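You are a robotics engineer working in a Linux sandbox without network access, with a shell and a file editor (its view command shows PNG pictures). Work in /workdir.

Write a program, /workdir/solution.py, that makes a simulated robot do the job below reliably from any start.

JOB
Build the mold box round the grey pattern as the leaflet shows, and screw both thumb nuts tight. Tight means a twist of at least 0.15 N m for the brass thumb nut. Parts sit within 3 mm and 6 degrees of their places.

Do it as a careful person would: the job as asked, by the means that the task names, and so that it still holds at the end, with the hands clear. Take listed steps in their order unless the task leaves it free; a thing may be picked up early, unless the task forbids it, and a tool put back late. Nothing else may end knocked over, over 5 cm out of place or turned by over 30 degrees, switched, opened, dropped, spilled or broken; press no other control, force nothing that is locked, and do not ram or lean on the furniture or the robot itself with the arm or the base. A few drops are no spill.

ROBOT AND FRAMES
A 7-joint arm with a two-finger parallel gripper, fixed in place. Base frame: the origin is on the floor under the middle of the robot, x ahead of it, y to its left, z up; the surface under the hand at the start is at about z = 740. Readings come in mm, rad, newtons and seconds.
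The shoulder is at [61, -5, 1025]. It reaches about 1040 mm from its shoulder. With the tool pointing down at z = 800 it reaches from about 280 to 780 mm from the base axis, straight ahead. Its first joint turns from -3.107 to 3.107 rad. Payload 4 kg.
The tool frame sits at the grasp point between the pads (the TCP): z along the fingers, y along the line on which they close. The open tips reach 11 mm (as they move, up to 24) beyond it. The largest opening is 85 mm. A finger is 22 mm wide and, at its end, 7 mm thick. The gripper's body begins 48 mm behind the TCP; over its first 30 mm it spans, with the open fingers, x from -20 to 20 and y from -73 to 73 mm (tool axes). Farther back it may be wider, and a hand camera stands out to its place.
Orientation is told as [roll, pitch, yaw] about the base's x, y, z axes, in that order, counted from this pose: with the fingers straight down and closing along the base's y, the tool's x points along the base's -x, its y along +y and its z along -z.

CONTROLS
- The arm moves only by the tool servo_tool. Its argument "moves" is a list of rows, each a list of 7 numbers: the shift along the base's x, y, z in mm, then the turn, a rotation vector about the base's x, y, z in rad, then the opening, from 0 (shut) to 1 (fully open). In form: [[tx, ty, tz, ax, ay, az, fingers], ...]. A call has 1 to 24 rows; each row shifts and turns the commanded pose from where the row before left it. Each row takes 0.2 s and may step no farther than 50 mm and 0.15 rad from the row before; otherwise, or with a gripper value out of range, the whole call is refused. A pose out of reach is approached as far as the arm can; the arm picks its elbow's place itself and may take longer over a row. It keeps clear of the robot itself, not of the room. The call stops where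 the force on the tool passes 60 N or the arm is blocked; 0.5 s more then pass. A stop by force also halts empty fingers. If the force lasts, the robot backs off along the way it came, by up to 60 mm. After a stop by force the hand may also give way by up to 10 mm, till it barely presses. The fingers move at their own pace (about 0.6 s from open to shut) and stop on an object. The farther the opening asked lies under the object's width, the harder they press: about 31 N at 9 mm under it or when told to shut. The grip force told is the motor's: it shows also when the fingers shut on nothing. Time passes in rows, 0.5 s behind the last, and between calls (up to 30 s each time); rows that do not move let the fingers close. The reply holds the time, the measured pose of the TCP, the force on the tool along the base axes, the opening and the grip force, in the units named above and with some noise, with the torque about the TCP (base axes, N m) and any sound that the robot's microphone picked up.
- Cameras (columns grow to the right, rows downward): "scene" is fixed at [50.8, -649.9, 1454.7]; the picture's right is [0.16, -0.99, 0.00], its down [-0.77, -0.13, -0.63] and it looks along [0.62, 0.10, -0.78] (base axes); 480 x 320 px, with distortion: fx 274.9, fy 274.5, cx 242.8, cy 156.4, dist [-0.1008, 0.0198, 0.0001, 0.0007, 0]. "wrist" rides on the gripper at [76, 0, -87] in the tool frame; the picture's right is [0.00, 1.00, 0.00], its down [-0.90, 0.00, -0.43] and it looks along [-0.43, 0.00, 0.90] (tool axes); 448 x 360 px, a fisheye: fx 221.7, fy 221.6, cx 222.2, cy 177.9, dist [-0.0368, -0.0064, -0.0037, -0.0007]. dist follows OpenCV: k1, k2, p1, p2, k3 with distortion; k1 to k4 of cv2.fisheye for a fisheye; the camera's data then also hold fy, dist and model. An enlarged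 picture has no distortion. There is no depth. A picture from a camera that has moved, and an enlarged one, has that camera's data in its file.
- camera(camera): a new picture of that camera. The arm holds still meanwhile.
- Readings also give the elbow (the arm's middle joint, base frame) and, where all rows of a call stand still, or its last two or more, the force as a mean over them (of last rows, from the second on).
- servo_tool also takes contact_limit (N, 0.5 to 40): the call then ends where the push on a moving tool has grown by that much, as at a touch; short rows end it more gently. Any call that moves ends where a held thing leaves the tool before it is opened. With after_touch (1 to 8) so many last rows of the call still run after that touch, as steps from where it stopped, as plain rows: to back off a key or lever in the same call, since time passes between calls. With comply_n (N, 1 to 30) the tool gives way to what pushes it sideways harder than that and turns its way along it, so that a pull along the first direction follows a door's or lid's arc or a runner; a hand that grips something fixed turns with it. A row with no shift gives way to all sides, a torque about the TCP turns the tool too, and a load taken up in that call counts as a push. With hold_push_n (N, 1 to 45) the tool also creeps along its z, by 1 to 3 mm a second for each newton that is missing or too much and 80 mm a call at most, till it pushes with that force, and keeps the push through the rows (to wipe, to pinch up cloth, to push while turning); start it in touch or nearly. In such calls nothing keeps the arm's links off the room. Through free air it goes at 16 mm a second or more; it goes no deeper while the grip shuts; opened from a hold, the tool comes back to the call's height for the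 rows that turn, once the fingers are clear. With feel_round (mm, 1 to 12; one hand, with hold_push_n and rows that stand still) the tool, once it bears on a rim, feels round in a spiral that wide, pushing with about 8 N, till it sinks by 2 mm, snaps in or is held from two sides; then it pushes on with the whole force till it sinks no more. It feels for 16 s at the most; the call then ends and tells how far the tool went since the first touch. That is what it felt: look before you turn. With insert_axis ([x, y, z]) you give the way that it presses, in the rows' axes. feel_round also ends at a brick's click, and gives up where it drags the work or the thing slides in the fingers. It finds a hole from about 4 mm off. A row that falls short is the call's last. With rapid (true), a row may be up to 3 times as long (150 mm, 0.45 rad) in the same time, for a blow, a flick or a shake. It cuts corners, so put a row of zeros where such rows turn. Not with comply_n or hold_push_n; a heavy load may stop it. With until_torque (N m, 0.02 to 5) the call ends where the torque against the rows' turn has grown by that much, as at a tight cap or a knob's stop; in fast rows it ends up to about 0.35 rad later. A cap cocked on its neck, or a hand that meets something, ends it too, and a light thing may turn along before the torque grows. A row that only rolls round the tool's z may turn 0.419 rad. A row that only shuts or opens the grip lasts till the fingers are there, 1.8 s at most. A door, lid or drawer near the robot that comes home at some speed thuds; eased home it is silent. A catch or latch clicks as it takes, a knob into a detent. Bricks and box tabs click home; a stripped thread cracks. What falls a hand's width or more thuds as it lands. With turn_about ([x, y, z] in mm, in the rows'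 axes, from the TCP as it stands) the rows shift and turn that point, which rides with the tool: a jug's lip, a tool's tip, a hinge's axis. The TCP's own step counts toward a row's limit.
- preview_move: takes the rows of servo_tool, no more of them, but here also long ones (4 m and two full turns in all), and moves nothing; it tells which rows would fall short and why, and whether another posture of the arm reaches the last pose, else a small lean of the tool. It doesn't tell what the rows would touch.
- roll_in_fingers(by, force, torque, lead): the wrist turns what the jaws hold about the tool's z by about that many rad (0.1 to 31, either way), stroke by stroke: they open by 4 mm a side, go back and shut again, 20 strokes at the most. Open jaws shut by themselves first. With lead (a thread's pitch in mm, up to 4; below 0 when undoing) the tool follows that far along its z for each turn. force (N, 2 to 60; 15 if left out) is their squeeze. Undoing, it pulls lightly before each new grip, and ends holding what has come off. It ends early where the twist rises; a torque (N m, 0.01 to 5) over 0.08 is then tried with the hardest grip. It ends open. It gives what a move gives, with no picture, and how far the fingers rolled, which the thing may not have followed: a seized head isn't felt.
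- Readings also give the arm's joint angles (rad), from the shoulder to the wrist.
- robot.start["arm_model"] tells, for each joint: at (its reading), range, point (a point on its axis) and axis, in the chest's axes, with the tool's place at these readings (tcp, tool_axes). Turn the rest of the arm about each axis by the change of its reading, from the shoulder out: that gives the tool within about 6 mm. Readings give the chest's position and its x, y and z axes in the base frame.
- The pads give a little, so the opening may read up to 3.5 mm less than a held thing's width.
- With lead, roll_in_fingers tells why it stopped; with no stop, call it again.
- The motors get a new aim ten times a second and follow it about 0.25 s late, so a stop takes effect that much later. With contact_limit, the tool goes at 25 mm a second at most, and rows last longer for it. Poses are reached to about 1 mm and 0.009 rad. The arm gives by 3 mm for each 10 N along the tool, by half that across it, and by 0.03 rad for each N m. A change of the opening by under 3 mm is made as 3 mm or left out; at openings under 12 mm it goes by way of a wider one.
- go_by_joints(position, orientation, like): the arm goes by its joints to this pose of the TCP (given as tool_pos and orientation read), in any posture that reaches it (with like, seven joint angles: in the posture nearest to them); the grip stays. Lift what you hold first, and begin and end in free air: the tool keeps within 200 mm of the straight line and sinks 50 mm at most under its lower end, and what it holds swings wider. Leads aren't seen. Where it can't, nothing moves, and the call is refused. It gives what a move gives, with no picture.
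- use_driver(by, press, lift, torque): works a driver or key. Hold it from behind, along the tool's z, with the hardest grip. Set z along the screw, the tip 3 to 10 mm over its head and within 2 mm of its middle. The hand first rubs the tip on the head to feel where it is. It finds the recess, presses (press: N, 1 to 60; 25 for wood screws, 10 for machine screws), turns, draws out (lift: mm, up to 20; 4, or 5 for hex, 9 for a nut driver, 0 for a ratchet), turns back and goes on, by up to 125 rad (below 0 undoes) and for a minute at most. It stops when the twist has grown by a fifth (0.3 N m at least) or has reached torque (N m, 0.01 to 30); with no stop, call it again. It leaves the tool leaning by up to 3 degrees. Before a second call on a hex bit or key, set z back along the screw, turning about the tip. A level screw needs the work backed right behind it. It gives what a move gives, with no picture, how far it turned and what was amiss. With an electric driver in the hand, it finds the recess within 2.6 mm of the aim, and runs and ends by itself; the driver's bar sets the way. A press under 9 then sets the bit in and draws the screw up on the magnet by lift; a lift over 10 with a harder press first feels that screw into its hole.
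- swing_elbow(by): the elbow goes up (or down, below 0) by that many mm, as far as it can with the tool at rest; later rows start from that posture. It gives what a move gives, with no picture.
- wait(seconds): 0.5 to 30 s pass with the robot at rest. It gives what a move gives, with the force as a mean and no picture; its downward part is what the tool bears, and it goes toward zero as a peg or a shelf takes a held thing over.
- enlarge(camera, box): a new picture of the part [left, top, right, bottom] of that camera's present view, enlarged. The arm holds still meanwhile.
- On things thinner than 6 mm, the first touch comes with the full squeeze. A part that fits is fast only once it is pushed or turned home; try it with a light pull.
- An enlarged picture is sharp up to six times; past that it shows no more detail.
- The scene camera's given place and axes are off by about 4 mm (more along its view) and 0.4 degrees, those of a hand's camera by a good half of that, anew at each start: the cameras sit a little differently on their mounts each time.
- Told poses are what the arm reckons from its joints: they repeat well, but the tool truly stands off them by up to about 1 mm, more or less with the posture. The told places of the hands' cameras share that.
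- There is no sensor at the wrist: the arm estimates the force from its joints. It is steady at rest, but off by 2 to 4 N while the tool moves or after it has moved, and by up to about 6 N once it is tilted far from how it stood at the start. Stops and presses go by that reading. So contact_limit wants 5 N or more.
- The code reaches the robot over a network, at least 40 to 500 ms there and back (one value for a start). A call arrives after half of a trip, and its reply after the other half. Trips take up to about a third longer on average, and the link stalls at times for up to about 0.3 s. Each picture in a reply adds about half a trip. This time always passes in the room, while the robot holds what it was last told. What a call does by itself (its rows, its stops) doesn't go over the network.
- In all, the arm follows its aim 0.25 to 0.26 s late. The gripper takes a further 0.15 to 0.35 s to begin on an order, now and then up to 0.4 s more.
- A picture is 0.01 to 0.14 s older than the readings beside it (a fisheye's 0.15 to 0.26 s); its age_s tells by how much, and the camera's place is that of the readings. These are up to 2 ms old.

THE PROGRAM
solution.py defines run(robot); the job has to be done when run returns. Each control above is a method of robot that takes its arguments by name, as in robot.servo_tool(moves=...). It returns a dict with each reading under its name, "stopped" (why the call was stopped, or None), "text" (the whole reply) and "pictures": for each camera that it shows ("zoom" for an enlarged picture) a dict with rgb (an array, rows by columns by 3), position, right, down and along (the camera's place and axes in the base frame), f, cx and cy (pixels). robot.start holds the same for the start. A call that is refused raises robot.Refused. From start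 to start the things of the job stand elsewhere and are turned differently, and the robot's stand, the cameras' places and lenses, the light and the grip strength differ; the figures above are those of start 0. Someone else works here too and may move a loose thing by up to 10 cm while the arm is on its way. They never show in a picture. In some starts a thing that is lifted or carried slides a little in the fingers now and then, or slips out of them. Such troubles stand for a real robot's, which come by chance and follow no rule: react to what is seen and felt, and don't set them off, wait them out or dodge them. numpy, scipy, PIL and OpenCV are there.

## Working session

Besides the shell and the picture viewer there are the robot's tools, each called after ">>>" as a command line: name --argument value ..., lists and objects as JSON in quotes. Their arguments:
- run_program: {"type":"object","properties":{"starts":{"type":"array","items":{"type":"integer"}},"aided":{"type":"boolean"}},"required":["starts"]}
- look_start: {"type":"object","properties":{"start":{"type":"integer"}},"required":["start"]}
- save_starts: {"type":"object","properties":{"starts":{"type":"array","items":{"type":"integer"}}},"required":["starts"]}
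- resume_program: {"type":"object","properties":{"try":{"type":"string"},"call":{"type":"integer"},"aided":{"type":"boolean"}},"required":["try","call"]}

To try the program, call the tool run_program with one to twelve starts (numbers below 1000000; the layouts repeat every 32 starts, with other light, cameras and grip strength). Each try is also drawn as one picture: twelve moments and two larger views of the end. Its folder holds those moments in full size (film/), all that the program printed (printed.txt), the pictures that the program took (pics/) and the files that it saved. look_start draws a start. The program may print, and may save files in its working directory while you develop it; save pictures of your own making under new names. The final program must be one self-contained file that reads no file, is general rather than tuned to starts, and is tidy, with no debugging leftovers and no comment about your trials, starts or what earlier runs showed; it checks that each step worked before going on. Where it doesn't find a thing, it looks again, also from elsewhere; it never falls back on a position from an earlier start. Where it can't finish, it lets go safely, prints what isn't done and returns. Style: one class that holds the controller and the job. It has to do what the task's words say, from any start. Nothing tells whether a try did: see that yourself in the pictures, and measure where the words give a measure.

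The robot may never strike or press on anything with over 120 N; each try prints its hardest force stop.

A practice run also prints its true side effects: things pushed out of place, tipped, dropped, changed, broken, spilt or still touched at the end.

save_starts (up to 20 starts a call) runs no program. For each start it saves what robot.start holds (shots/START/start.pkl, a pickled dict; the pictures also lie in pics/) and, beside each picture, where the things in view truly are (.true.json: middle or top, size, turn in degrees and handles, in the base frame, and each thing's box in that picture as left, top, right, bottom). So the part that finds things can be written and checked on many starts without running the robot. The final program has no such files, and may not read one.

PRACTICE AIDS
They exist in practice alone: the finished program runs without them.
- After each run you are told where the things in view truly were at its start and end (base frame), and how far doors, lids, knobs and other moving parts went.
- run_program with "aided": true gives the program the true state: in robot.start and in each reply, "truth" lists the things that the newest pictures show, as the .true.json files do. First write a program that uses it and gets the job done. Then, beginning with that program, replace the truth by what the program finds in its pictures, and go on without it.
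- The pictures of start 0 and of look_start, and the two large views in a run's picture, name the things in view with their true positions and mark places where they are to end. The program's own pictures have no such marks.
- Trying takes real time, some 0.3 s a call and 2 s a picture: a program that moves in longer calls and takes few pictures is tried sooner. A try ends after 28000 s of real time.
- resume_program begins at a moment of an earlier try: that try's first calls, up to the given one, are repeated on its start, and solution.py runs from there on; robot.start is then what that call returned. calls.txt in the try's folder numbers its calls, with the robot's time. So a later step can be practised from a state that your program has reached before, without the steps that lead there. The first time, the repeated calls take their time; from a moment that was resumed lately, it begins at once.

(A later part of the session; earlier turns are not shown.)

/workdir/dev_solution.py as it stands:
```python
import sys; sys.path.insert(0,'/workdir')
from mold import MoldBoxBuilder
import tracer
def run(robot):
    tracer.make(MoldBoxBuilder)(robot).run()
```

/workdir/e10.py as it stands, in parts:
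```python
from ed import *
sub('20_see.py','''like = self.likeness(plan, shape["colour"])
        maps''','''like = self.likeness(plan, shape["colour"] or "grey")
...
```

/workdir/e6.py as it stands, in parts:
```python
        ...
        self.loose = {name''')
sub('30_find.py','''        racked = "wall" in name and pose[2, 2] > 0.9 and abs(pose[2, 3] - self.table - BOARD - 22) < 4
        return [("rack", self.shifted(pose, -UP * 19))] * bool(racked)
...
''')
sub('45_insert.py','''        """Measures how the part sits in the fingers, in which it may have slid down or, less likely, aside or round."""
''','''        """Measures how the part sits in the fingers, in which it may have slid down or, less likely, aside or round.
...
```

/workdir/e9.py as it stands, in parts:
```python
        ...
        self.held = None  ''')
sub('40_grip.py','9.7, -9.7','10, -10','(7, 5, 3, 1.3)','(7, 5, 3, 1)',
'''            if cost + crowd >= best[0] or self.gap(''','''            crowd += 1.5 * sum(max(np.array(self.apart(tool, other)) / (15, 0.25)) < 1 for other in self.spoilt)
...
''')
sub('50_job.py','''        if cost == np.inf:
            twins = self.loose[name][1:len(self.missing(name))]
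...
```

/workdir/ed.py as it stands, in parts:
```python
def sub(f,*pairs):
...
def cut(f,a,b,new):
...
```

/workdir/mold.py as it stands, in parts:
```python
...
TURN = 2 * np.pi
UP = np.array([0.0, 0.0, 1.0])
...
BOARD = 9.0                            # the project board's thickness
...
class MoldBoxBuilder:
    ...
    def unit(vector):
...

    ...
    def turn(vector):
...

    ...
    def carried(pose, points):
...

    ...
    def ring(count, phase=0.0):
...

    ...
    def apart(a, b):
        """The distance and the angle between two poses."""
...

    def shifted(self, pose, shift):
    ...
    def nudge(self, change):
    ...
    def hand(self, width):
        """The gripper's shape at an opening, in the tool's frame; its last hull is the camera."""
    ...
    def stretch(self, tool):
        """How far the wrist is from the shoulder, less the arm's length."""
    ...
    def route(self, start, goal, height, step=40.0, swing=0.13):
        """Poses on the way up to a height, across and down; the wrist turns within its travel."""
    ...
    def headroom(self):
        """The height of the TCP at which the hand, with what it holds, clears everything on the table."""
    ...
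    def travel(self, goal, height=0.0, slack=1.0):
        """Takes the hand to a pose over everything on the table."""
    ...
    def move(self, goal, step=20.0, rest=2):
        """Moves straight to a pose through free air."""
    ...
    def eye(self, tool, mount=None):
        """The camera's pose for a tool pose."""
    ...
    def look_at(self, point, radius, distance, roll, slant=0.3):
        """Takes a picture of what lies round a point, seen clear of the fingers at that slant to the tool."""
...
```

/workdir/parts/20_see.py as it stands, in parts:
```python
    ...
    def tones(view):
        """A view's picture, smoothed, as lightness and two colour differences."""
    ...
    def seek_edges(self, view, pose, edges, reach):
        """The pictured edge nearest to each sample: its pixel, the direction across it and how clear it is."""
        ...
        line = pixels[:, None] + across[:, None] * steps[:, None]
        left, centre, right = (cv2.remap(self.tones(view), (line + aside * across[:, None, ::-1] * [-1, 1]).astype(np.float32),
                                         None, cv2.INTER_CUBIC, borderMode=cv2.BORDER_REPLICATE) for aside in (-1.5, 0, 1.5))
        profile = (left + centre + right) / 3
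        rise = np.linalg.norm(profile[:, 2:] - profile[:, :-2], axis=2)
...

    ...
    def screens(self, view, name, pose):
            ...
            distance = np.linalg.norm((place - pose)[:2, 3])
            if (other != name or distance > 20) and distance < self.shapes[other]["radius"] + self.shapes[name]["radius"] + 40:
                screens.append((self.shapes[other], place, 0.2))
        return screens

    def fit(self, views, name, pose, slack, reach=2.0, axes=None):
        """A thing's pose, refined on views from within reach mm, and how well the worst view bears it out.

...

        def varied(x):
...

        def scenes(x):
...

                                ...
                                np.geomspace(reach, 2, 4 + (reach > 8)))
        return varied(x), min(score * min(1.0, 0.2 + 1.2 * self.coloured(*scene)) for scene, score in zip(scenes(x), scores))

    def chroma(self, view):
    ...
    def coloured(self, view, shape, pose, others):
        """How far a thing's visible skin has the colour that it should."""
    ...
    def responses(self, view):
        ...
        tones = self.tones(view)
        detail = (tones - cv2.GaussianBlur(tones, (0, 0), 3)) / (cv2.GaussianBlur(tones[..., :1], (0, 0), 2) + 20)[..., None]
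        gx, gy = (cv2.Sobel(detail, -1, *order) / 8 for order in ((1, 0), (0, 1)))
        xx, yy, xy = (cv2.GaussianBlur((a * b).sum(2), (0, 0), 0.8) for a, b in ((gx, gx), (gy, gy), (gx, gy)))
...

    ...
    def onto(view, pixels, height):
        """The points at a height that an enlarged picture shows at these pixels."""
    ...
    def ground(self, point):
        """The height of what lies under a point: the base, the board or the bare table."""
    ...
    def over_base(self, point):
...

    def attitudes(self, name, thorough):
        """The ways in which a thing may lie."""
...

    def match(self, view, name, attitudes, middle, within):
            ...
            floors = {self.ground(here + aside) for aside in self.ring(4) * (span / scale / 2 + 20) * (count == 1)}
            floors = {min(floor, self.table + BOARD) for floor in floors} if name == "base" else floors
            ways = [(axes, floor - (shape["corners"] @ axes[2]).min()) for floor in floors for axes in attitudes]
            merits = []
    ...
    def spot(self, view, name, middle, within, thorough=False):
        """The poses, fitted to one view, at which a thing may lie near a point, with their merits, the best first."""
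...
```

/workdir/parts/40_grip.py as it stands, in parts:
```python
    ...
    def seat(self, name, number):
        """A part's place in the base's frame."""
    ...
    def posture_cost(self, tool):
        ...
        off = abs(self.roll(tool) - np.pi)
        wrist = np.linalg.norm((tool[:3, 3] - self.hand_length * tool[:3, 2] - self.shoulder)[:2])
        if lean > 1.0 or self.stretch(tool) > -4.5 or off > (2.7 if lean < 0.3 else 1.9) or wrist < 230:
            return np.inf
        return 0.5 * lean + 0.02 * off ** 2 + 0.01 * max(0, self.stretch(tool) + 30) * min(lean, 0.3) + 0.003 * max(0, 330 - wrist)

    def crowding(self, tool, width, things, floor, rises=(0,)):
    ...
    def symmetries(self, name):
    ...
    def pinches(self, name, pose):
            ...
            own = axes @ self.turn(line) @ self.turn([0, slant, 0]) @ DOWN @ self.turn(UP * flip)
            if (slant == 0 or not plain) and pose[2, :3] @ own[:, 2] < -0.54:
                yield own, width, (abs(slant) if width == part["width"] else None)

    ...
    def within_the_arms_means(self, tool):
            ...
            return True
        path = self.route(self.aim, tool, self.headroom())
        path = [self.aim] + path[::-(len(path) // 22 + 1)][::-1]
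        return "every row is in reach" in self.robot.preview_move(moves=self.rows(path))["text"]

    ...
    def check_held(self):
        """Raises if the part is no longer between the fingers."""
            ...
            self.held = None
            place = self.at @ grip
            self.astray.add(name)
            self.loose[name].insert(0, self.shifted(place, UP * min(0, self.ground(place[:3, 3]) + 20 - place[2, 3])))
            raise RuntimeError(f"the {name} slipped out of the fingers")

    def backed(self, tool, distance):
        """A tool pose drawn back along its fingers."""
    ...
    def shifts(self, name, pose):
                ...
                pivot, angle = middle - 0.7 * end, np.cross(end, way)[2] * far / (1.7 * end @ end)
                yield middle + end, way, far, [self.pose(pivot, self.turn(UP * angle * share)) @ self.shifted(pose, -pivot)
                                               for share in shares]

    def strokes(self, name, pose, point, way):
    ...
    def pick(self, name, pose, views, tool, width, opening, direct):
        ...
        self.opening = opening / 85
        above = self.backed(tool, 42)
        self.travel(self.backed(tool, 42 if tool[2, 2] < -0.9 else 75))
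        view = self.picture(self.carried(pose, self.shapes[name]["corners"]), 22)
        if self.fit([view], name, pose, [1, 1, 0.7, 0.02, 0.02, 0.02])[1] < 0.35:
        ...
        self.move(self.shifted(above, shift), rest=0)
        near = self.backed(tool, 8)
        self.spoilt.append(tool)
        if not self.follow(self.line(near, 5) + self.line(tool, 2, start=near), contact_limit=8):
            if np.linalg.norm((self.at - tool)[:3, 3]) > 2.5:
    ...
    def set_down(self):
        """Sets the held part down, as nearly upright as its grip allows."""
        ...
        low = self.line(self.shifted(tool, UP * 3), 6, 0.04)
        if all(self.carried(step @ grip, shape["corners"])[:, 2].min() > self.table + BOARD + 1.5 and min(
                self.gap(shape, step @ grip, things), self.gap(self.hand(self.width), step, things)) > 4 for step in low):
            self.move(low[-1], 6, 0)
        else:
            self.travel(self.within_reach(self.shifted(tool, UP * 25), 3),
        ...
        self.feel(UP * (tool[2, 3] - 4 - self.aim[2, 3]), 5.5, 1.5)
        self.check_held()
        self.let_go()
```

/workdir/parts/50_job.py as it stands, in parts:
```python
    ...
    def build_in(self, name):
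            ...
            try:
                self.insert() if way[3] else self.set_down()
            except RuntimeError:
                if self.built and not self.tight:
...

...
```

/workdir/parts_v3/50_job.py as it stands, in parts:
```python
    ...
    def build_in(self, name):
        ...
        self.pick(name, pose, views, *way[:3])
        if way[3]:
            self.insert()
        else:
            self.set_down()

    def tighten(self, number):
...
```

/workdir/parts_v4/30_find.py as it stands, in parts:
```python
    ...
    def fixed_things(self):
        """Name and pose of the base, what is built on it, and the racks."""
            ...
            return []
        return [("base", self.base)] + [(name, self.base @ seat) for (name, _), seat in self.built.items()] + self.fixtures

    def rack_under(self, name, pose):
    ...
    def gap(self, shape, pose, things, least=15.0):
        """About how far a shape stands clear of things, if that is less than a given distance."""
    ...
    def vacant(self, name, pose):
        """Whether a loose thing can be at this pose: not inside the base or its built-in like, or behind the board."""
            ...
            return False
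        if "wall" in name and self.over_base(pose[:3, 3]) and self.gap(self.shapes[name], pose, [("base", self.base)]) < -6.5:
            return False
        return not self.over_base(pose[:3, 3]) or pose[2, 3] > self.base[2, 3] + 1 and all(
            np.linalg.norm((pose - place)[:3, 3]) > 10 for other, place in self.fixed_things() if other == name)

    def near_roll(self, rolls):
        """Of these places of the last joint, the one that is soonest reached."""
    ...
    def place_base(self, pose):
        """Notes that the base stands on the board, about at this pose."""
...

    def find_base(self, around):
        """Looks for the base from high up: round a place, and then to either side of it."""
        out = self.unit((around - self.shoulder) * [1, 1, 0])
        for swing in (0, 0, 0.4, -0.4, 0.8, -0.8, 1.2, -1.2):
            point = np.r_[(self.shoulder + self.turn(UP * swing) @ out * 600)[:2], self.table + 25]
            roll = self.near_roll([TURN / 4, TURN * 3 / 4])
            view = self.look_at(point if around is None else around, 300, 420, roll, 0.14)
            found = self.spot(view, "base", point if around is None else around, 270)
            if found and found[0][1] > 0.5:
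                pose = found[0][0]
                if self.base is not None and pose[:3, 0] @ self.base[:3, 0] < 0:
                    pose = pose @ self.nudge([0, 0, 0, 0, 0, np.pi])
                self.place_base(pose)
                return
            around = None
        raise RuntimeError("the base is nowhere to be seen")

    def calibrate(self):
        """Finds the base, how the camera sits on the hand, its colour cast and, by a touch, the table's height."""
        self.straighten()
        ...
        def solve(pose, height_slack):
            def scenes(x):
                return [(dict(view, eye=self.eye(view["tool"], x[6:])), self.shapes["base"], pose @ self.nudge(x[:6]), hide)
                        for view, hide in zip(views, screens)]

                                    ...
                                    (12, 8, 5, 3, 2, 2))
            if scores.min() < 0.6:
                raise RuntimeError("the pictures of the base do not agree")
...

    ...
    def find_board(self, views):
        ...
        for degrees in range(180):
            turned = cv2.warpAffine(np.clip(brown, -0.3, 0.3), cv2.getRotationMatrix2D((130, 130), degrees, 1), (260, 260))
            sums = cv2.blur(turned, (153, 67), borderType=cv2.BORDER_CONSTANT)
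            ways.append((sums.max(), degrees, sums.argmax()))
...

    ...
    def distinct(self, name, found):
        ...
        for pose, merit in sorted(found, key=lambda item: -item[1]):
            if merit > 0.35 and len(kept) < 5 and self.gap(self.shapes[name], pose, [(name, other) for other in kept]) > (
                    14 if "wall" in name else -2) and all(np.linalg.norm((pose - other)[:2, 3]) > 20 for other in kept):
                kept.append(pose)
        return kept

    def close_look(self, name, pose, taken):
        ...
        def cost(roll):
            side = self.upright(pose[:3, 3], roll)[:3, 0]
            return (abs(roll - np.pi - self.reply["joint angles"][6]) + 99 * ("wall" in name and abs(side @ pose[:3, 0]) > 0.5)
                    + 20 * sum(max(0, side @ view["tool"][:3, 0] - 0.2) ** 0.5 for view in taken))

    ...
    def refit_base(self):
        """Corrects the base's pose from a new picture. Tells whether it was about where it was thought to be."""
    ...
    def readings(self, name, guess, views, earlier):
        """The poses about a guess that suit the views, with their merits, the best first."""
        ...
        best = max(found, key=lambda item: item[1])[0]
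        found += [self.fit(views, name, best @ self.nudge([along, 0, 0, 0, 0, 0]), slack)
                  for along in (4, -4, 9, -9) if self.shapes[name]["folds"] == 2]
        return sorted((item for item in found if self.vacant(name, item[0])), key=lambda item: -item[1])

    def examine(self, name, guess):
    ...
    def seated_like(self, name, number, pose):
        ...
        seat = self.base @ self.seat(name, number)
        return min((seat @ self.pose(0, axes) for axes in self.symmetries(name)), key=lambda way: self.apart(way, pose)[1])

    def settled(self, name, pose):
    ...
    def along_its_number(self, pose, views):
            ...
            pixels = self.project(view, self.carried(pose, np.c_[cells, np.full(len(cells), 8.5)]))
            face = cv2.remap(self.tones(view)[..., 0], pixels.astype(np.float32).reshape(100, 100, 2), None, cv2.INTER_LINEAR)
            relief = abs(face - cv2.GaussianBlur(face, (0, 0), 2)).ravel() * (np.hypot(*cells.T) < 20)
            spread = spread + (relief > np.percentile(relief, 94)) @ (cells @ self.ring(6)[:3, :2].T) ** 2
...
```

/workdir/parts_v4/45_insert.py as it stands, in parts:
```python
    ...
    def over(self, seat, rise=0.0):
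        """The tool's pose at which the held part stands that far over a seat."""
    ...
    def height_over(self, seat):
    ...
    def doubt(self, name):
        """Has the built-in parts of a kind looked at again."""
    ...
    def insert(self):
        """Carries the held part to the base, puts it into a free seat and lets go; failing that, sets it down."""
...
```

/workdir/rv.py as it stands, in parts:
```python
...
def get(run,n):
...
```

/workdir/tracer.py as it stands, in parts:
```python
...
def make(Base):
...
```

```bash
cd /workdir; cat > e11.py <<'E'
from ed import *
cut('30_find.py','    def find_base(','    def calibrate(','''    def find_base(self, around):
        """Looks for the base from high up, round a place and to either side of it, and from nearer when in doubt."""
        out = self.unit((around - self.shoulder) * [1, 1, 0])
        for point in [around] + [np.r_[(self.shoulder + self.turn(UP * swing) @ out * 600)[:2], self.table + 25]
                                 for swing in (0, 0.4, -0.4, 0.8, -0.8, 1.2, -1.2)]:
            roll = self.near_roll([TURN / 4, TURN * 3 / 4])
            found = self.spot(self.look_at(point, 300, 420, roll, 0.14), "base", point, 270)
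            pose, merit = found[0] if found else (None, 0)
            if 0.25 < merit <= 0.5 and np.linalg.norm((pose[:3, 3] - self.shoulder)[:2]) < 730:
                view = self.look_at(pose[:3, 3], 125, 260, roll)
                pose, merit = self.fit([view], "base", pose, [8, 8, 4, 0.01, 0.01, 0.05], 8)
            if merit > 0.5:
                if self.base is not None and pose[:3, 0] @ self.base[:3, 0] < 0:
                    pose = pose @ self.nudge([0, 0, 0, 0, 0, np.pi])
                self.place_base(pose)
                return
        raise RuntimeError("the base is nowhere to be seen")

''')
sub('30_find.py','scores.min() < 0.6','scores.min() < 0.5',
'''        found += [self.fit(views, name, best @ self.nudge([along, 0, 0, 0, 0, 0]), slack)
                  for along in (4, -4, 9, -9) if self.shapes[name]["folds"] == 2]
        return sorted((item for item in found if self.vacant(name, item[0])), key=lambda item: -item[1])
''','''        lookalikes = [[along, 0, 0, 0, 0, 0] for along in (4, -4, 9, -9) if self.shapes[name]["folds"] == 2]
        lookalikes += [[0, 0, 5, np.pi, 0, 0]] * (name == "nut")
        found += [self.fit(views, name, best @ self.nudge(change), slack) for change in lookalikes]
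        return sorted(((pose, merit - 0.05 * np.clip(self.sunk(name, pose) - 2, 0, 3)) for pose, merit in found
                       if self.vacant(name, pose)), key=lambda item: -item[1])

    def sunk(self, name, pose):
        """How far a part at this pose would be inside what it rests on."""
        middle = pose[:3, 3]
        floors = [min(self.ground(middle + aside) for aside in self.ring(4) * 6) - 4 * self.over_base(middle)]
        floors += [height for height in self.ledges(middle) if name == "nut" and height < middle[2]]
        return max(floors) - self.carried(pose, self.shapes[name]["corners"])[:, 2].min()
''')
sub('20_see.py','''    def attitudes(self''','''    def ledges(self, point):
        """The heights of the tops of the built-in walls and bar, where a point is over the base."""
        return [self.base[2, 3] + self.seat(name, 0)[2, 3] + self.shapes[name]["corners"][:, 2].max()
                for name in ("blue wall", "bar") if (name, 0) in self.built and self.over_base(point)]

    def attitudes(self''',
'''            floors = {min(floor, self.table + BOARD) for floor in floors} if name == "base" else floors
''','''            if name == "base":
                floors = {min(floor, self.table + BOARD) for floor in floors}
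            elif name in self.astray:
                floors.update(self.ledges(here))
''')
sub('40_grip.py','''            place = self.at @ grip
            self.astray.add(name)
            self.loose[name].insert(0, self.shifted(place, UP * min(0, self.ground(place[:3, 3]) + 20 - place[2, 3])))
''','''            place, things = self.at @ grip, self.fixed_things()
            while place[2, 3] > self.ground(place[:3, 3]) + 21 and self.gap(self.shapes[name], place, things) > 0:
                place = self.shifted(place, -UP * 3)
            self.astray.add(name)
            self.loose[name].insert(0, place)
''',
'''        wrist = np.linalg.norm((tool[:3, 3] - self.hand_length * tool[:3, 2] - self.shoulder)[:2])
''','''        wrist = np.linalg.norm((tool[:3, 3] - (self.hand_length + 75) * tool[:3, 2] - self.shoulder)[:2])
''',
'''        return 0.5 * lean + 0.02 * off ** 2 + 0.01 * max(0, self.stretch(tool) + 30) * min(lean, 0.3) + 0.003 * max(0, 330 - wrist)
''','''        return (0.5 * lean + 0.02 * off ** 2 + 0.01 * max(0, self.stretch(tool) + 30) * min(lean, 0.3)
                + 0.003 * max(0, 300 - wrist))
''',
'''        path = self.route(self.aim, tool, self.headroom())
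        path = [self.aim] + path[::-(len(path) // 22 + 1)][::-1]
''','''        path = self.route(self.aim, self.backed(tool, 75), self.headroom())
        path = [self.aim] + path[::-(len(path) // 22 + 1)][::-1] + [tool]
''',
'''        above = self.backed(tool, 42)
        self.travel(''','''        above = self.backed(tool, 42)
        self.spoilt.append(tool)
        self.travel(''',
'''        near = self.backed(tool, 8)
        self.spoilt.append(tool)
''','''        near = self.backed(tool, 8)
''')
sub('45_insert.py','''                self.check_held()
                if "wall" in name and self.refit_base():
                    self.move(self.over(seat, self.height_over(seat) + 1.2), 2)
''','''                self.check_held()
                if "wall" in name and self.refit_base():
                    self.move(self.over(seat, self.height_over(seat) + 1.2), 2)
                elif np.linalg.norm((self.at - self.over(seat))[:2, 3]) > 8:
                    break
''')
sub('50_job.py','''                self.insert() if way[3] else self.set_down()
''','''                if way[3]:
                    self.insert()
                else:
                    self.set_down()
''')
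E
grep -n "def find_base\|def calibrate\|def readings\|def attitudes\|def match\|def vacant" parts/*.py; python e11.py && sh build.sh && cat > t31.py <<'E'
from rv import *
R='025_start102'
for ids,c in (((127,128),[-110,-545,769]),((134,136),[-2,-638,829]),((121,122),[-107.8,-544.1,755.3]),((281,283),[24,-645,822])):
    vs=[get(R,i)[1] for i in ids]; m=get(R,ids[1])[0]
    g=m.pose(c); f=[]
    for nv in (1,2):
        f=m.readings('nut',g,vs[:nv],f); g=f[0][0]
        print(ids,nv,[(ps(p),round(float(q),2)) for p,q in f[:1]],[(ps(p),round(float(q),2)) for p,q in f if p[2,2]*g[2,2]<0][:1])
import time
for i in range(305,314):
    m,v=get(R,i); t=time.time()
    pt=m.onto(v,np.array([[224,224.]]),752)[0]
    print(i,pt.round(),[(ps(p),round(float(q),2)) for p,q in m.spot(v,'nut',pt,200)[:3]],'%.1f'%(time.time()-t))
E
OMP_NUM_THREADS=1 python t31.py
```

```text
parts/20_see.py:216:    def attitudes(self, name, thorough):
parts/20_see.py:234:    def match(self, view, name, attitudes, middle, within):
parts/30_find.py:40:    def vacant(self, name, pose):
parts/30_find.py:79:    def find_base(self, around):
parts/30_find.py:96:    def calibrate(self):
parts/30_find.py:211:    def readings(self, name, guess, views, earlier):
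(127, 128) 1 [('[-127.3  -528.72  755.77] t178.7 y-0.2', 0.75)] [('[-127.26 -528.82  751.19] t0.8 y-0.2', 0.57)]
(127, 128) 2 [('[-127.32 -528.55  755.54] t178.8 y-0.1', 0.73)] [('[-127.32 -528.57  750.82] t0.7 y-0.0', 0.53)]
(134, 136) 1 [('[  -2.28 -637.41  821.69] t178.8 y0.5', 0.74)] [('[  -2.37 -637.14  816.33] t1.4 y0.5', 0.64)]
(134, 136) 2 [('[  -2.21 -637.56  821.69] t178.8 y0.4', 0.74)] [('[  -2.2  -637.55  816.91] t0.7 y0.4', 0.6)]
(121, 122) 1 [('[-107.83 -544.15  756.35] t0.3 y-0.1', 0.87)] [('[-107.81 -544.18  761.41] t179.4 y0.0', 0.61)]
(121, 122) 2 [('[-107.8  -544.15  756.22] t0.4 y0.1', 0.85)] [('[-107.74 -544.18  761.31] t179.5 y-0.1', 0.6)]
(281, 283) 1 [('[  24.7  -643.32  822.34] t0.4 y0.0', 0.78)] [('[  24.7  -643.36  827.35] t179.2 y0.0', 0.56)]
(281, 283) 2 [('[  24.88 -643.37  822.38] t0.5 y-0.0', 0.78)] [('[  24.83 -643.38  827.26] t179.6 y-0.1', 0.55)]
305 [ 172. -842.  752.] [('[ 171.67 -849.87  751.84] t51.8 y-9.8', 0.42), ('[ 171.7  -849.65  752.11] t51.8 y-9.8', 0.4), ('[ 132.7  -853.71  754.53] t72.9 y26.2', 0.36)] 0.8
306 [ 175. -848.  752.] [('[ 110.38 -849.7   753.99] t93.1 y-0.0', 0.44), ('[ 124.9  -853.27  754.12] t94.0 y-0.0', 0.43), ('[ 138.15 -849.71  753.96] t93.0 y-0.1', 0.41)] 0.7
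307 [ 173. -849.  752.] [('[ 128.   -852.9   754.31] t96.3 y-0.0', 0.42), ('[ 192.65 -847.1   763.13] t85.5 y0.2', 0.42), ('[ 134.11 -849.06  754.72] t95.3 y0.0', 0.42)] 0.9
308 [-232. -446.  752.] [('[ -39.98 -456.13  748.68] t25.2 y-0.0', 0.2), ('[ -38.21 -458.14  751.37] t49.0 y-6.4', 0.2), ('[ -39.   -465.54  751.33] t48.8 y6.0', 0.17)] 0.5
309 [   4. -473.  752.] [('[ -83.41 -616.32  762.47] t75.3 y-15.2', 0.38), ('[ -83.24 -622.41  761.76] t76.3 y-16.1', 0.33), ('[ -83.04 -631.39  762.55] t76.3 y-16.3', 0.28)] 0.8
310 [ 251. -498.  752.] [('[ 170.3  -586.46  817.5 ] t74.1 y-13.8', 0.41), ('[ 173.3  -576.28  827.95] t73.5 y-13.3', 0.35), ('[ 170.17 -579.61  817.48] t73.4 y-12.9', 0.22)] 0.6
311 [ 253. -728.  752.] [('[ 145.46 -695.06  778.48] t81.6 y-0.4', 0.43), ('[ 158.37 -626.14  778.26] t76.9 y-17.2', 0.43), ('[ 158.24 -630.91  778.13] t76.5 y-16.6', 0.39)] 1.5
312 [   9. -710.  752.] [('[  23.78 -645.44  822.79] t0.1 y0.2', 0.84), ('[  -2.73 -637.6   820.43] t1.5 y-0.0', 0.8), ('[  -3.47 -637.18  812.3 ] t1.4 y-0.0', 0.77)] 2.2
313 [-229. -695.  752.] [('[ -32.99 -843.96  749.2 ] t57.7 y-0.2', 0.61), ('[ -35.19 -837.85  759.45] t56.0 y0.2', 0.55), ('[ -38.19 -838.16  759.04] t56.7 y-0.2', 0.54)] 0.8
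```

```bash
cd /workdir; ls runs/025_start102/state_447*; cat > solution.py <<'E'
import sys; sys.path.insert(0,'/workdir')
import tracer
from mold import *
def run(robot):
    tracer.make(MoldBoxBuilder)(robot,'/workdir/runs/025_start102/state_447_nut.pkl').run()
E
```

```text
runs/025_start102/state_447_nut.pkl
```

>>> resume_program --try "025_start102" --call 447 --aided true

```text
start 102: the program ran to its end; ended at 1424 s after 204 calls; force stops 0; side effects: none; picture: runs/026_start102/film.png
truly, at the start (base frame, mm): grooved mold base middle [70.0, -638.0, 789.0], turned -180.0 degrees; grey hexagon pattern middle [144.0, -426.0, 748.0], turned -45.0 degrees; blue mold wall middle [260.0, -638.0, 771.0], turned -180.0 degrees; orange mold wall middle [-85.0, -663.0, 771.0], turned -90.0 degrees; blue mold wall middle [260.0, -703.0, 771.0], turned -180.0 degrees; orange mold wall middle [-147.0, -663.0, 771.0], turned -90.0 degrees; black clamp bar middle [25.0, -791.0, 754.0], turned 1.0 degrees; white pouring cone middle [-53.0, -461.0, 758.0], turned 61.0 degrees; brass thumb nut middle [322.0, -571.0, 756.0], turned 90.0 degrees; brass thumb nut middle [-108.0, -544.0, 756.0], turned -167.0 degrees; small red hexagon middle [530.0, -563.0, 748.0], turned -180.0 degrees; brown project board middle [70.0, -668.0, 750.0], turned -180.0 degrees; black packet middle [524.0, -653.0, 749.0], turned -177.0 degrees
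truly, at the end (base frame, mm): grooved mold base middle [70.0, -638.0, 789.0], turned 180.0 degrees; grey hexagon pattern middle [71.0, -638.0, 769.0], turned -60.0 degrees; blue mold wall middle [70.0, -600.0, 783.0], turned 180.0 degrees; orange mold wall middle [30.0, -637.0, 783.0], turned -90.0 degrees; blue mold wall middle [70.0, -676.0, 783.0], turned 0.0 degrees; orange mold wall middle [111.0, -638.0, 783.0], turned -90.0 degrees; black clamp bar middle [71.0, -638.0, 810.0], turned -1.0 degrees; white pouring cone middle [71.0, -638.0, 821.0], turned 61.0 degrees; brass thumb nut middle [-2.0, -638.0, 822.0], turned 45.0 degrees; brass thumb nut middle [142.0, -638.0, 822.0], turned -61.0 degrees; brown project board middle [70.0, -668.0, 750.0], turned -180.0 degrees; leaflet middle [70.0, -940.0, 873.0], turned -180.0 degrees
truly, parts that move: brown kit box inner wall turns from 90 (shut) to 0 (open) degrees: -0 at the start, -0 to -0 on the way, -0 at the end
While trying to put in nut 2: the nut slipped out of the fingers.
While trying to put in nut 2: the nut is no longer where it was.
The mold box is built and both nuts are tight.
```

```bash
cd /workdir; grep -v "^ *[0-9]* *[0-9]* base " runs/026_start102/log.txt | head -60 | cut -c1-190; awk 'length>120{print FILENAME":"FNR": "length}' parts/*.py
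```

```text
   0  763 === build nut 09:26:08
   5  769 examine nut [1, 3] onbase [72.1 -0.5 57.5] t178.7 y165.0 0.70 ERR [-0.03 -0.36 -0.27] y0.0 tilt 180 1s
   8  769 plan 7.18 [ -15.1 -634.   829.4] t127.0 y163.8 roll 1.80 str -82 28 41 False grip [-2.   0.  15.4] t54.0 y-180.0 0.8s
  16  786 picked w 28.0 [-1.3  0.  15.9] t54.2 y179.3
  17  786 plan 4.77 [ -16.3 -551.1  778.2] t143.0 y-121.7 roll 2.84 str -31 28 41 False grip [-6.   0.  24.3] t126.0 y24.5 0.3s
  18  786 rest at [  -2.4 -537.7  762.4] t90.0 y-119.5 2.1s
  20  794 grip 5 [-1.19  0.13 16.08] ax [804.  -8.] 0.80 ERR [ 0.09 -0.39 -0.34] y-0.0 tilt 91
  22  797   stop touch [3.1, -531.3, 776.7] [2.0, -0.1, 2.1]
  24  803 === build nut 09:26:49
  28  810 examine nut [6, 7] [  -4.3 -537.2  762.3] t90.0 y-37.9 0.81 ERR [-0.31 -0.19 -0.7 ] y0.0 tilt 90 2s
  29  810 plan 4.80 [ -18.1 -550.7  778.2] t143.0 y-121.1 roll 2.85 str -30 28 41 False grip [-6.  -0.  24.3] t126.0 y-108.7 0.3s
  29  810 plan 0.20 [ 323.1 -575.4  777.3] t163.4 y-74.3 roll 3.02 str -17 28 41 True grip [ 0.   0.  20.3] t180.0 y-75.0 0.4s
  29  810 === build nut 09:26:57
  33  819 examine nut [8, 9] [ 322.1 -571.   755.3] t0.0 y0.4 0.84 ERR [ 0.13  0.01 -0.73] y0.0 tilt 0 1s
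  33  819 plan 0.00 [ 322.1 -571.   775.6] t180.0 y-59.6 roll 3.24 str -104 28 41 True grip [ 0.  -0.  20.3] t180.0 y-60.0 0.0s
  39  827 picked w 28.0 [ 0.3 -0.  19.4] t179.7 y-59.8
  42  833 grip 11 [-0.11  0.18 18.94] ax [-4.  0.] 0.85 ERR [0.37 0.12 0.24] y0.0 tilt 2
  46  838 grip 13 [-0.13  0.13 18.97] ax [-5.  3.] 0.88 ERR [-0.45  0.06 -0.03] y-0.0 tilt 2
  53  846 align 3 [-0.2  -0.   -0.14] 4.0 mrad roll 3.24 str -77
  54  849 lower True nut [-0.3   0.5  -0.94]
  56  852 === build nut 09:27:38
  61  857 examine nut [15, 17] onbase [72.1  0.3 63.1] t0.3 y149.9 0.74 ERR [-0.24  0.07 -0.61] y-0.0 tilt 0 1s
  61  857 === build nut 09:27:43
  65  864 examine nut [18, 19] [  -4.  -537.3  762.3] t90.0 y-37.8 0.87 ERR [-0.01 -0.28 -0.7 ] y-0.0 tilt 90 2s
  66  864 plan 4.79 [ -17.8 -550.8  778.2] t143.0 y-121.1 roll 2.85 str -30 28 41 False grip [-6.  -0.  24.3] t126.0 y-108.7 0.3s
  71  872   stop touch [-19.4, -551.6, 776.5] [-0.2, -1.9, -0.3]
  74  878 picked w 28.0 [-8.2 -0.  24.2] t126.0 y-108.5
  74  878 plan 0.00 [  -4.5 -536.5  775.6] t180.0 y-96.0 roll 3.16 str -191 28 41 True grip [ 0.   0.  20.3] t180.0 y-75.0 0.0s
  75  878 rest at [  -4.5 -536.5  755.3] t0.0 y-21.0 1.2s
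  76  878   stop in row 4: the held thing left the tool; the commande [-20.0, -552.2, 875.9] [-0.8, -3.1, 1.1]
  76  880 !!! While trying to put in nut 2: the nut slipped out of the fingers.
  76  880 recover
  78  882   <servo_tool> ['out of reach, approached as far as the arm can: row 3 (row 3: joint 6 at its end (1 is at the shoulder); short by 7.0 mm and 0.0 rad)'] [-30.9, -559.7, 894.3]
  78  883 === build nut 09:28:07
  83  889 examine nut [21, 23] onbase [72.3  0.  64. ] t0.3 y149.9 0.88 ERR [-0.19  0.1   0.3 ] y-0.0 tilt 0 1s
  83  889 === build nut 09:28:12
  87  896 examine nut [24, 25] [  -1.4 -531.   755.3] t0.0 y0.7 0.86 ERR [ 0.62  0.02 -0.73] y-0.0 tilt 0 2s
  87  896 plan 0.01 [  -1.4 -531.   775.6] t180.0 y-104.3 roll 3.01 str -197 28 41 True grip [ 0.   0.  20.3] t180.0 y-105.0 0.0s
  89  899 !!! While trying to put in nut 2: the nut is no longer where it was.
  89  899 recover
  91  902 === build nut 09:28:21
  93  904 examine FAILED nut 27 [  -1. -531.  755.] 0.03 1s
  99  914 examine nut [29, 30] [  92.  -538.4  755.3] t0.0 y0.3 0.85 ERR [-0.   -0.43 -0.73] y-0.0 tilt 0 2s
  99  914 plan 0.00 [  92.  -538.4  775.6] t180.0 y-104.7 roll 2.83 str -192 28 41 True grip [ 0.   0.  20.3] t180.0 y-105.0 0.0s
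 105  923 picked w 27.2 [-0.3  0.  21. ] t179.7 y-104.9
 108  927 grip 32 [-0.85  0.17 20.32] ax [ 0. -1.] 0.88 ERR [-0.19 -0.07  0.12] y-0.0 tilt 1
 112  932 grip 34 [-0.77  0.16 20.24] ax [ 0. -1.] 0.86 ERR [-0.41 -0.48  0.14] y0.0 tilt 1
 117  939 align 2 [ 0.09 -0.2  -0.1 ] 4.0 mrad roll 3.01 str -75
 118  939   stop touch [142.4, -638.7, 848.1] [-0.1, -1.8, 0.4]
 118  942 lower True nut [ 0.09  0.2  -0.4 ]
 120  944 === build nut 09:29:07
 125  950 examine nut [36, 38] onbase [72.2  0.2 64.1] t0.2 y150.0 0.85 ERR [ 0.19 -0.1   0.4 ] y0.0 tilt 0 1s
 125  950 === build nut 09:29:12
 130  957 examine nut [39, 41] onbase [-71.9  -0.3  63.5] t0.3 y-165.0 0.87 ERR [ 0.31 -0.33 -0.2 ] y0.0 tilt 0 1s
 130  957 === tighten 0
 136  965 align 2 [ 0.02 -0.23  0.37] 3.7 mrad roll 4.45 str -77
 138  968   <roll_in_fingers> ['fingers rolled: 16.755', 'strokes: 6'] [-1.6, -637.8, 845.5]
 139 1032   <roll_in_fingers> ['fingers rolled: 15.882', 'strokes: 6'] [-1.5, -637.4, 844.4]
 140 1105   <roll_in_fingers> ['fingers rolled: 5.166', 'strokes: 4', 'stopped: the twist at the wrist rose to the torque asked for'] [-2.1, -637.9, 843.4]
 141 1143   <roll_in_fingers> ['fingers rolled: 0.017', 'strokes: 2', 'stopped: the twist at the wrist rose to the torque asked for'] [-2.1, -637.9, 843.6]
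parts/20_see.py:53: 127
parts/20_see.py:54: 125
parts/20_see.py:120: 127
parts/20_see.py:143: 125
parts/20_see.py:177: 125
parts/30_find.py:8: 123
parts/30_find.py:46: 126
parts/30_find.py:110: 124
parts/30_find.py:154: 123
parts/30_find.py:188: 122
parts/30_find.py:197: 127
parts/30_find.py:281: 123
parts/30_find.py:322: 126
parts/40_grip.py:65: 121
parts/40_grip.py:166: 123
parts/40_grip.py:321: 122
```

```bash
cd /workdir; cp -r parts parts_v5; cat > e12.py <<'E'
from ed import *
sub('20_see.py',
'''        left, centre, right = (cv2.remap(self.tones(view), (line + aside * across[:, None, ::-1] * [-1, 1]).astype(np.float32),
                                         None, cv2.INTER_CUBIC, borderMode=cv2.BORDER_REPLICATE) for aside in (-1.5, 0, 1.5))
''','''        along = across[:, None, ::-1] * [-1, 1]
        left, centre, right = (cv2.remap(self.tones(view), (line + aside * along).astype(np.float32), None,
                                         cv2.INTER_CUBIC, borderMode=cv2.BORDER_REPLICATE) for aside in (-1.5, 0, 1.5))
''',
'''            if (other != name or distance > 20) and distance < self.shapes[other]["radius"] + self.shapes[name]["radius"] + 40:
''','''            near = distance < self.shapes[other]["radius"] + self.shapes[name]["radius"] + 40
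            if near and (other != name or distance > 20):
''',
'''        return varied(x), min(score * min(1.0, 0.2 + 1.2 * self.coloured(*scene)) for scene, score in zip(scenes(x), scores))
''','''        return varied(x), min(scores * [min(1.0, 0.2 + 1.2 * self.coloured(*scene)) for scene in scenes(x)])
''',
'''        detail = (tones - cv2.GaussianBlur(tones, (0, 0), 3)) / (cv2.GaussianBlur(tones[..., :1], (0, 0), 2) + 20)[..., None]
''','''        light = cv2.GaussianBlur(tones[..., 0], (0, 0), 2) + 20
        detail = (tones - cv2.GaussianBlur(tones, (0, 0), 3)) / light[..., None]
''')
sub('30_find.py',
'''        return [("base", self.base)] + [(name, self.base @ seat) for (name, _), seat in self.built.items()] + self.fixtures
''','''        built = [(name, self.base @ seat) for (name, _), seat in self.built.items()]
        return [("base", self.base)] + built + self.fixtures
''',
'''        if "wall" in name and self.over_base(pose[:3, 3]) and self.gap(self.shapes[name], pose, [("base", self.base)]) < -6.5:
            return False
        return not self.over_base(pose[:3, 3]) or pose[2, 3] > self.base[2, 3] + 1 and all(
            np.linalg.norm((pose - place)[:3, 3]) > 10 for other, place in self.fixed_things() if other == name)
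''','''        if not self.over_base(pose[:3, 3]):
            return True
        if "wall" in name and self.gap(self.shapes[name], pose, [("base", self.base)]) < -6.5:
            return False
        return pose[2, 3] > self.base[2, 3] + 1 and all(
            np.linalg.norm((pose - place)[:3, 3]) > 10 for other, place in self.fixed_things() if other == name)
''',
'''                return [(dict(view, eye=self.eye(view["tool"], x[6:])), self.shapes["base"], pose @ self.nudge(x[:6]), hide)
''','''                place = pose @ self.nudge(x[:6])
                return [(dict(view, eye=self.eye(view["tool"], x[6:])), self.shapes["base"], place, hide)
''',
'''            turned = cv2.warpAffine(np.clip(brown, -0.3, 0.3), cv2.getRotationMatrix2D((130, 130), degrees, 1), (260, 260))
''','''            turning = cv2.getRotationMatrix2D((130, 130), degrees, 1)
            turned = cv2.warpAffine(np.clip(brown, -0.3, 0.3), turning, (260, 260))
''',
'''            if merit > 0.35 and len(kept) < 5 and self.gap(self.shapes[name], pose, [(name, other) for other in kept]) > (
                    14 if "wall" in name else -2) and all(np.linalg.norm((pose - other)[:2, 3]) > 20 for other in kept):
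                kept.append(pose)
''','''            if merit <= 0.35 or len(kept) == 5:
                break
            gap = self.gap(self.shapes[name], pose, [(name, other) for other in kept])
            if gap > (14 if "wall" in name else -2) and all(np.linalg.norm((pose - at)[:2, 3]) > 20 for at in kept):
                kept.append(pose)
''',
'''            return (abs(roll - np.pi - self.reply["joint angles"][6]) + 99 * ("wall" in name and abs(side @ pose[:3, 0]) > 0.5)
''','''            endwise = "wall" in name and abs(side @ pose[:3, 0]) > 0.5
            return (abs(roll - np.pi - self.reply["joint angles"][6]) + 99 * endwise
''',
'''        return min((seat @ self.pose(0, axes) for axes in self.symmetries(name)), key=lambda way: self.apart(way, pose)[1])
''','''        ways = [seat @ self.pose(0, axes) for axes in self.symmetries(name)]
        return min(ways, key=lambda way: self.apart(way, pose)[1])
''',
'''            face = cv2.remap(self.tones(view)[..., 0], pixels.astype(np.float32).reshape(100, 100, 2), None, cv2.INTER_LINEAR)
''','''            pixels = pixels.astype(np.float32).reshape(100, 100, 2)
            face = cv2.remap(self.tones(view)[..., 0], pixels, None, cv2.INTER_LINEAR)
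''')
sub('40_grip.py',
'''            if (slant == 0 or not plain) and pose''','''            if (slant == 0 or not plain) and pose''',
'''                yield middle + end, way, far, [self.pose(pivot, self.turn(UP * angle * share)) @ self.shifted(pose, -pivot)
                                               for share in shares]
''','''                swings = [self.pose(pivot, self.turn(UP * angle * share)) for share in shares]
                yield middle + end, way, far, [swing @ self.shifted(pose, -pivot) for swing in swings]
''',
'''        if all(self.carried(step @ grip, shape["corners"])[:, 2].min() > self.table + BOARD + 1.5 and min(
                self.gap(shape, step @ grip, things), self.gap(self.hand(self.width), step, things)) > 4 for step in low):
''','''        if all(self.carried(step @ grip, shape["corners"])[:, 2].min() > self.table + BOARD + 1.5
               and min(self.gap(shape, step @ grip, things), self.gap(self.hand(self.width), step, things)) > 4
               for step in low):
''')
E
python e12.py; awk 'length>120{print FILENAME":"FNR": "$0}' parts/*.py; cat build.sh
```

```text
parts/40_grip.py:65:         """The tool's axes, in a part's own frame, with which it may be gripped; its width; the slant, or None across."""
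cd /workdir; cat parts/*.py > mold.py
```

```bash
cd /workdir; python - <<'E'
from ed import *
sub('40_grip.py','''"""The tool's axes, in a part's own frame, with which it may be gripped; its width; the slant, or None across."""''','''"""Ways to pinch a part: the tool's axes in its frame, its width, and the slant (None when gripped across)."""''')
import glob
fs=sorted(glob.glob('parts/*.py'))
for i,f in enumerate(fs):
    s=open(f).read().strip('\n')+'\n'
    open(f,'w').write(('\n' if i else '')+s)
E
sh build.sh; python -m pyflakes mold.py 2>&1 | head; python -m pycodestyle --max-line-length=120 mold.py 2>&1 | head; OMP_NUM_THREADS=1 python t31.py | head -8 | cut -c1-150; cp dev_solution.py solution.py; cp -r parts parts_v6
```

```text
python3.13: No module named pyflakes
python3.13: No module named pycodestyle
(127, 128) 1 [('[-127.3  -528.72  755.77] t178.7 y-0.2', 0.75)] [('[-127.26 -528.82  751.19] t0.8 y-0.2', 0.57)]
(127, 128) 2 [('[-127.32 -528.55  755.54] t178.8 y-0.1', 0.73)] [('[-127.32 -528.57  750.82] t0.7 y-0.0', 0.53)]
(134, 136) 1 [('[  -2.28 -637.41  821.69] t178.8 y0.5', 0.74)] [('[  -2.37 -637.14  816.33] t1.4 y0.5', 0.64)]
(134, 136) 2 [('[  -2.21 -637.56  821.69] t178.8 y0.4', 0.74)] [('[  -2.2  -637.55  816.91] t0.7 y0.4', 0.6)]
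(121, 122) 1 [('[-107.83 -544.15  756.35] t0.3 y-0.1', 0.87)] [('[-107.81 -544.18  761.41] t179.4 y0.0', 0.61)]
(121, 122) 2 [('[-107.8  -544.15  756.22] t0.4 y0.1', 0.85)] [('[-107.74 -544.18  761.31] t179.5 y-0.1', 0.6)]
(281, 283) 1 [('[  24.7  -643.32  822.34] t0.4 y0.0', 0.78)] [('[  24.7  -643.36  827.35] t179.2 y0.0', 0.56)]
(281, 283) 2 [('[  24.88 -643.37  822.38] t0.5 y-0.0', 0.78)] [('[  24.83 -643.38  827.26] t179.6 y-0.1', 0.55)]
```

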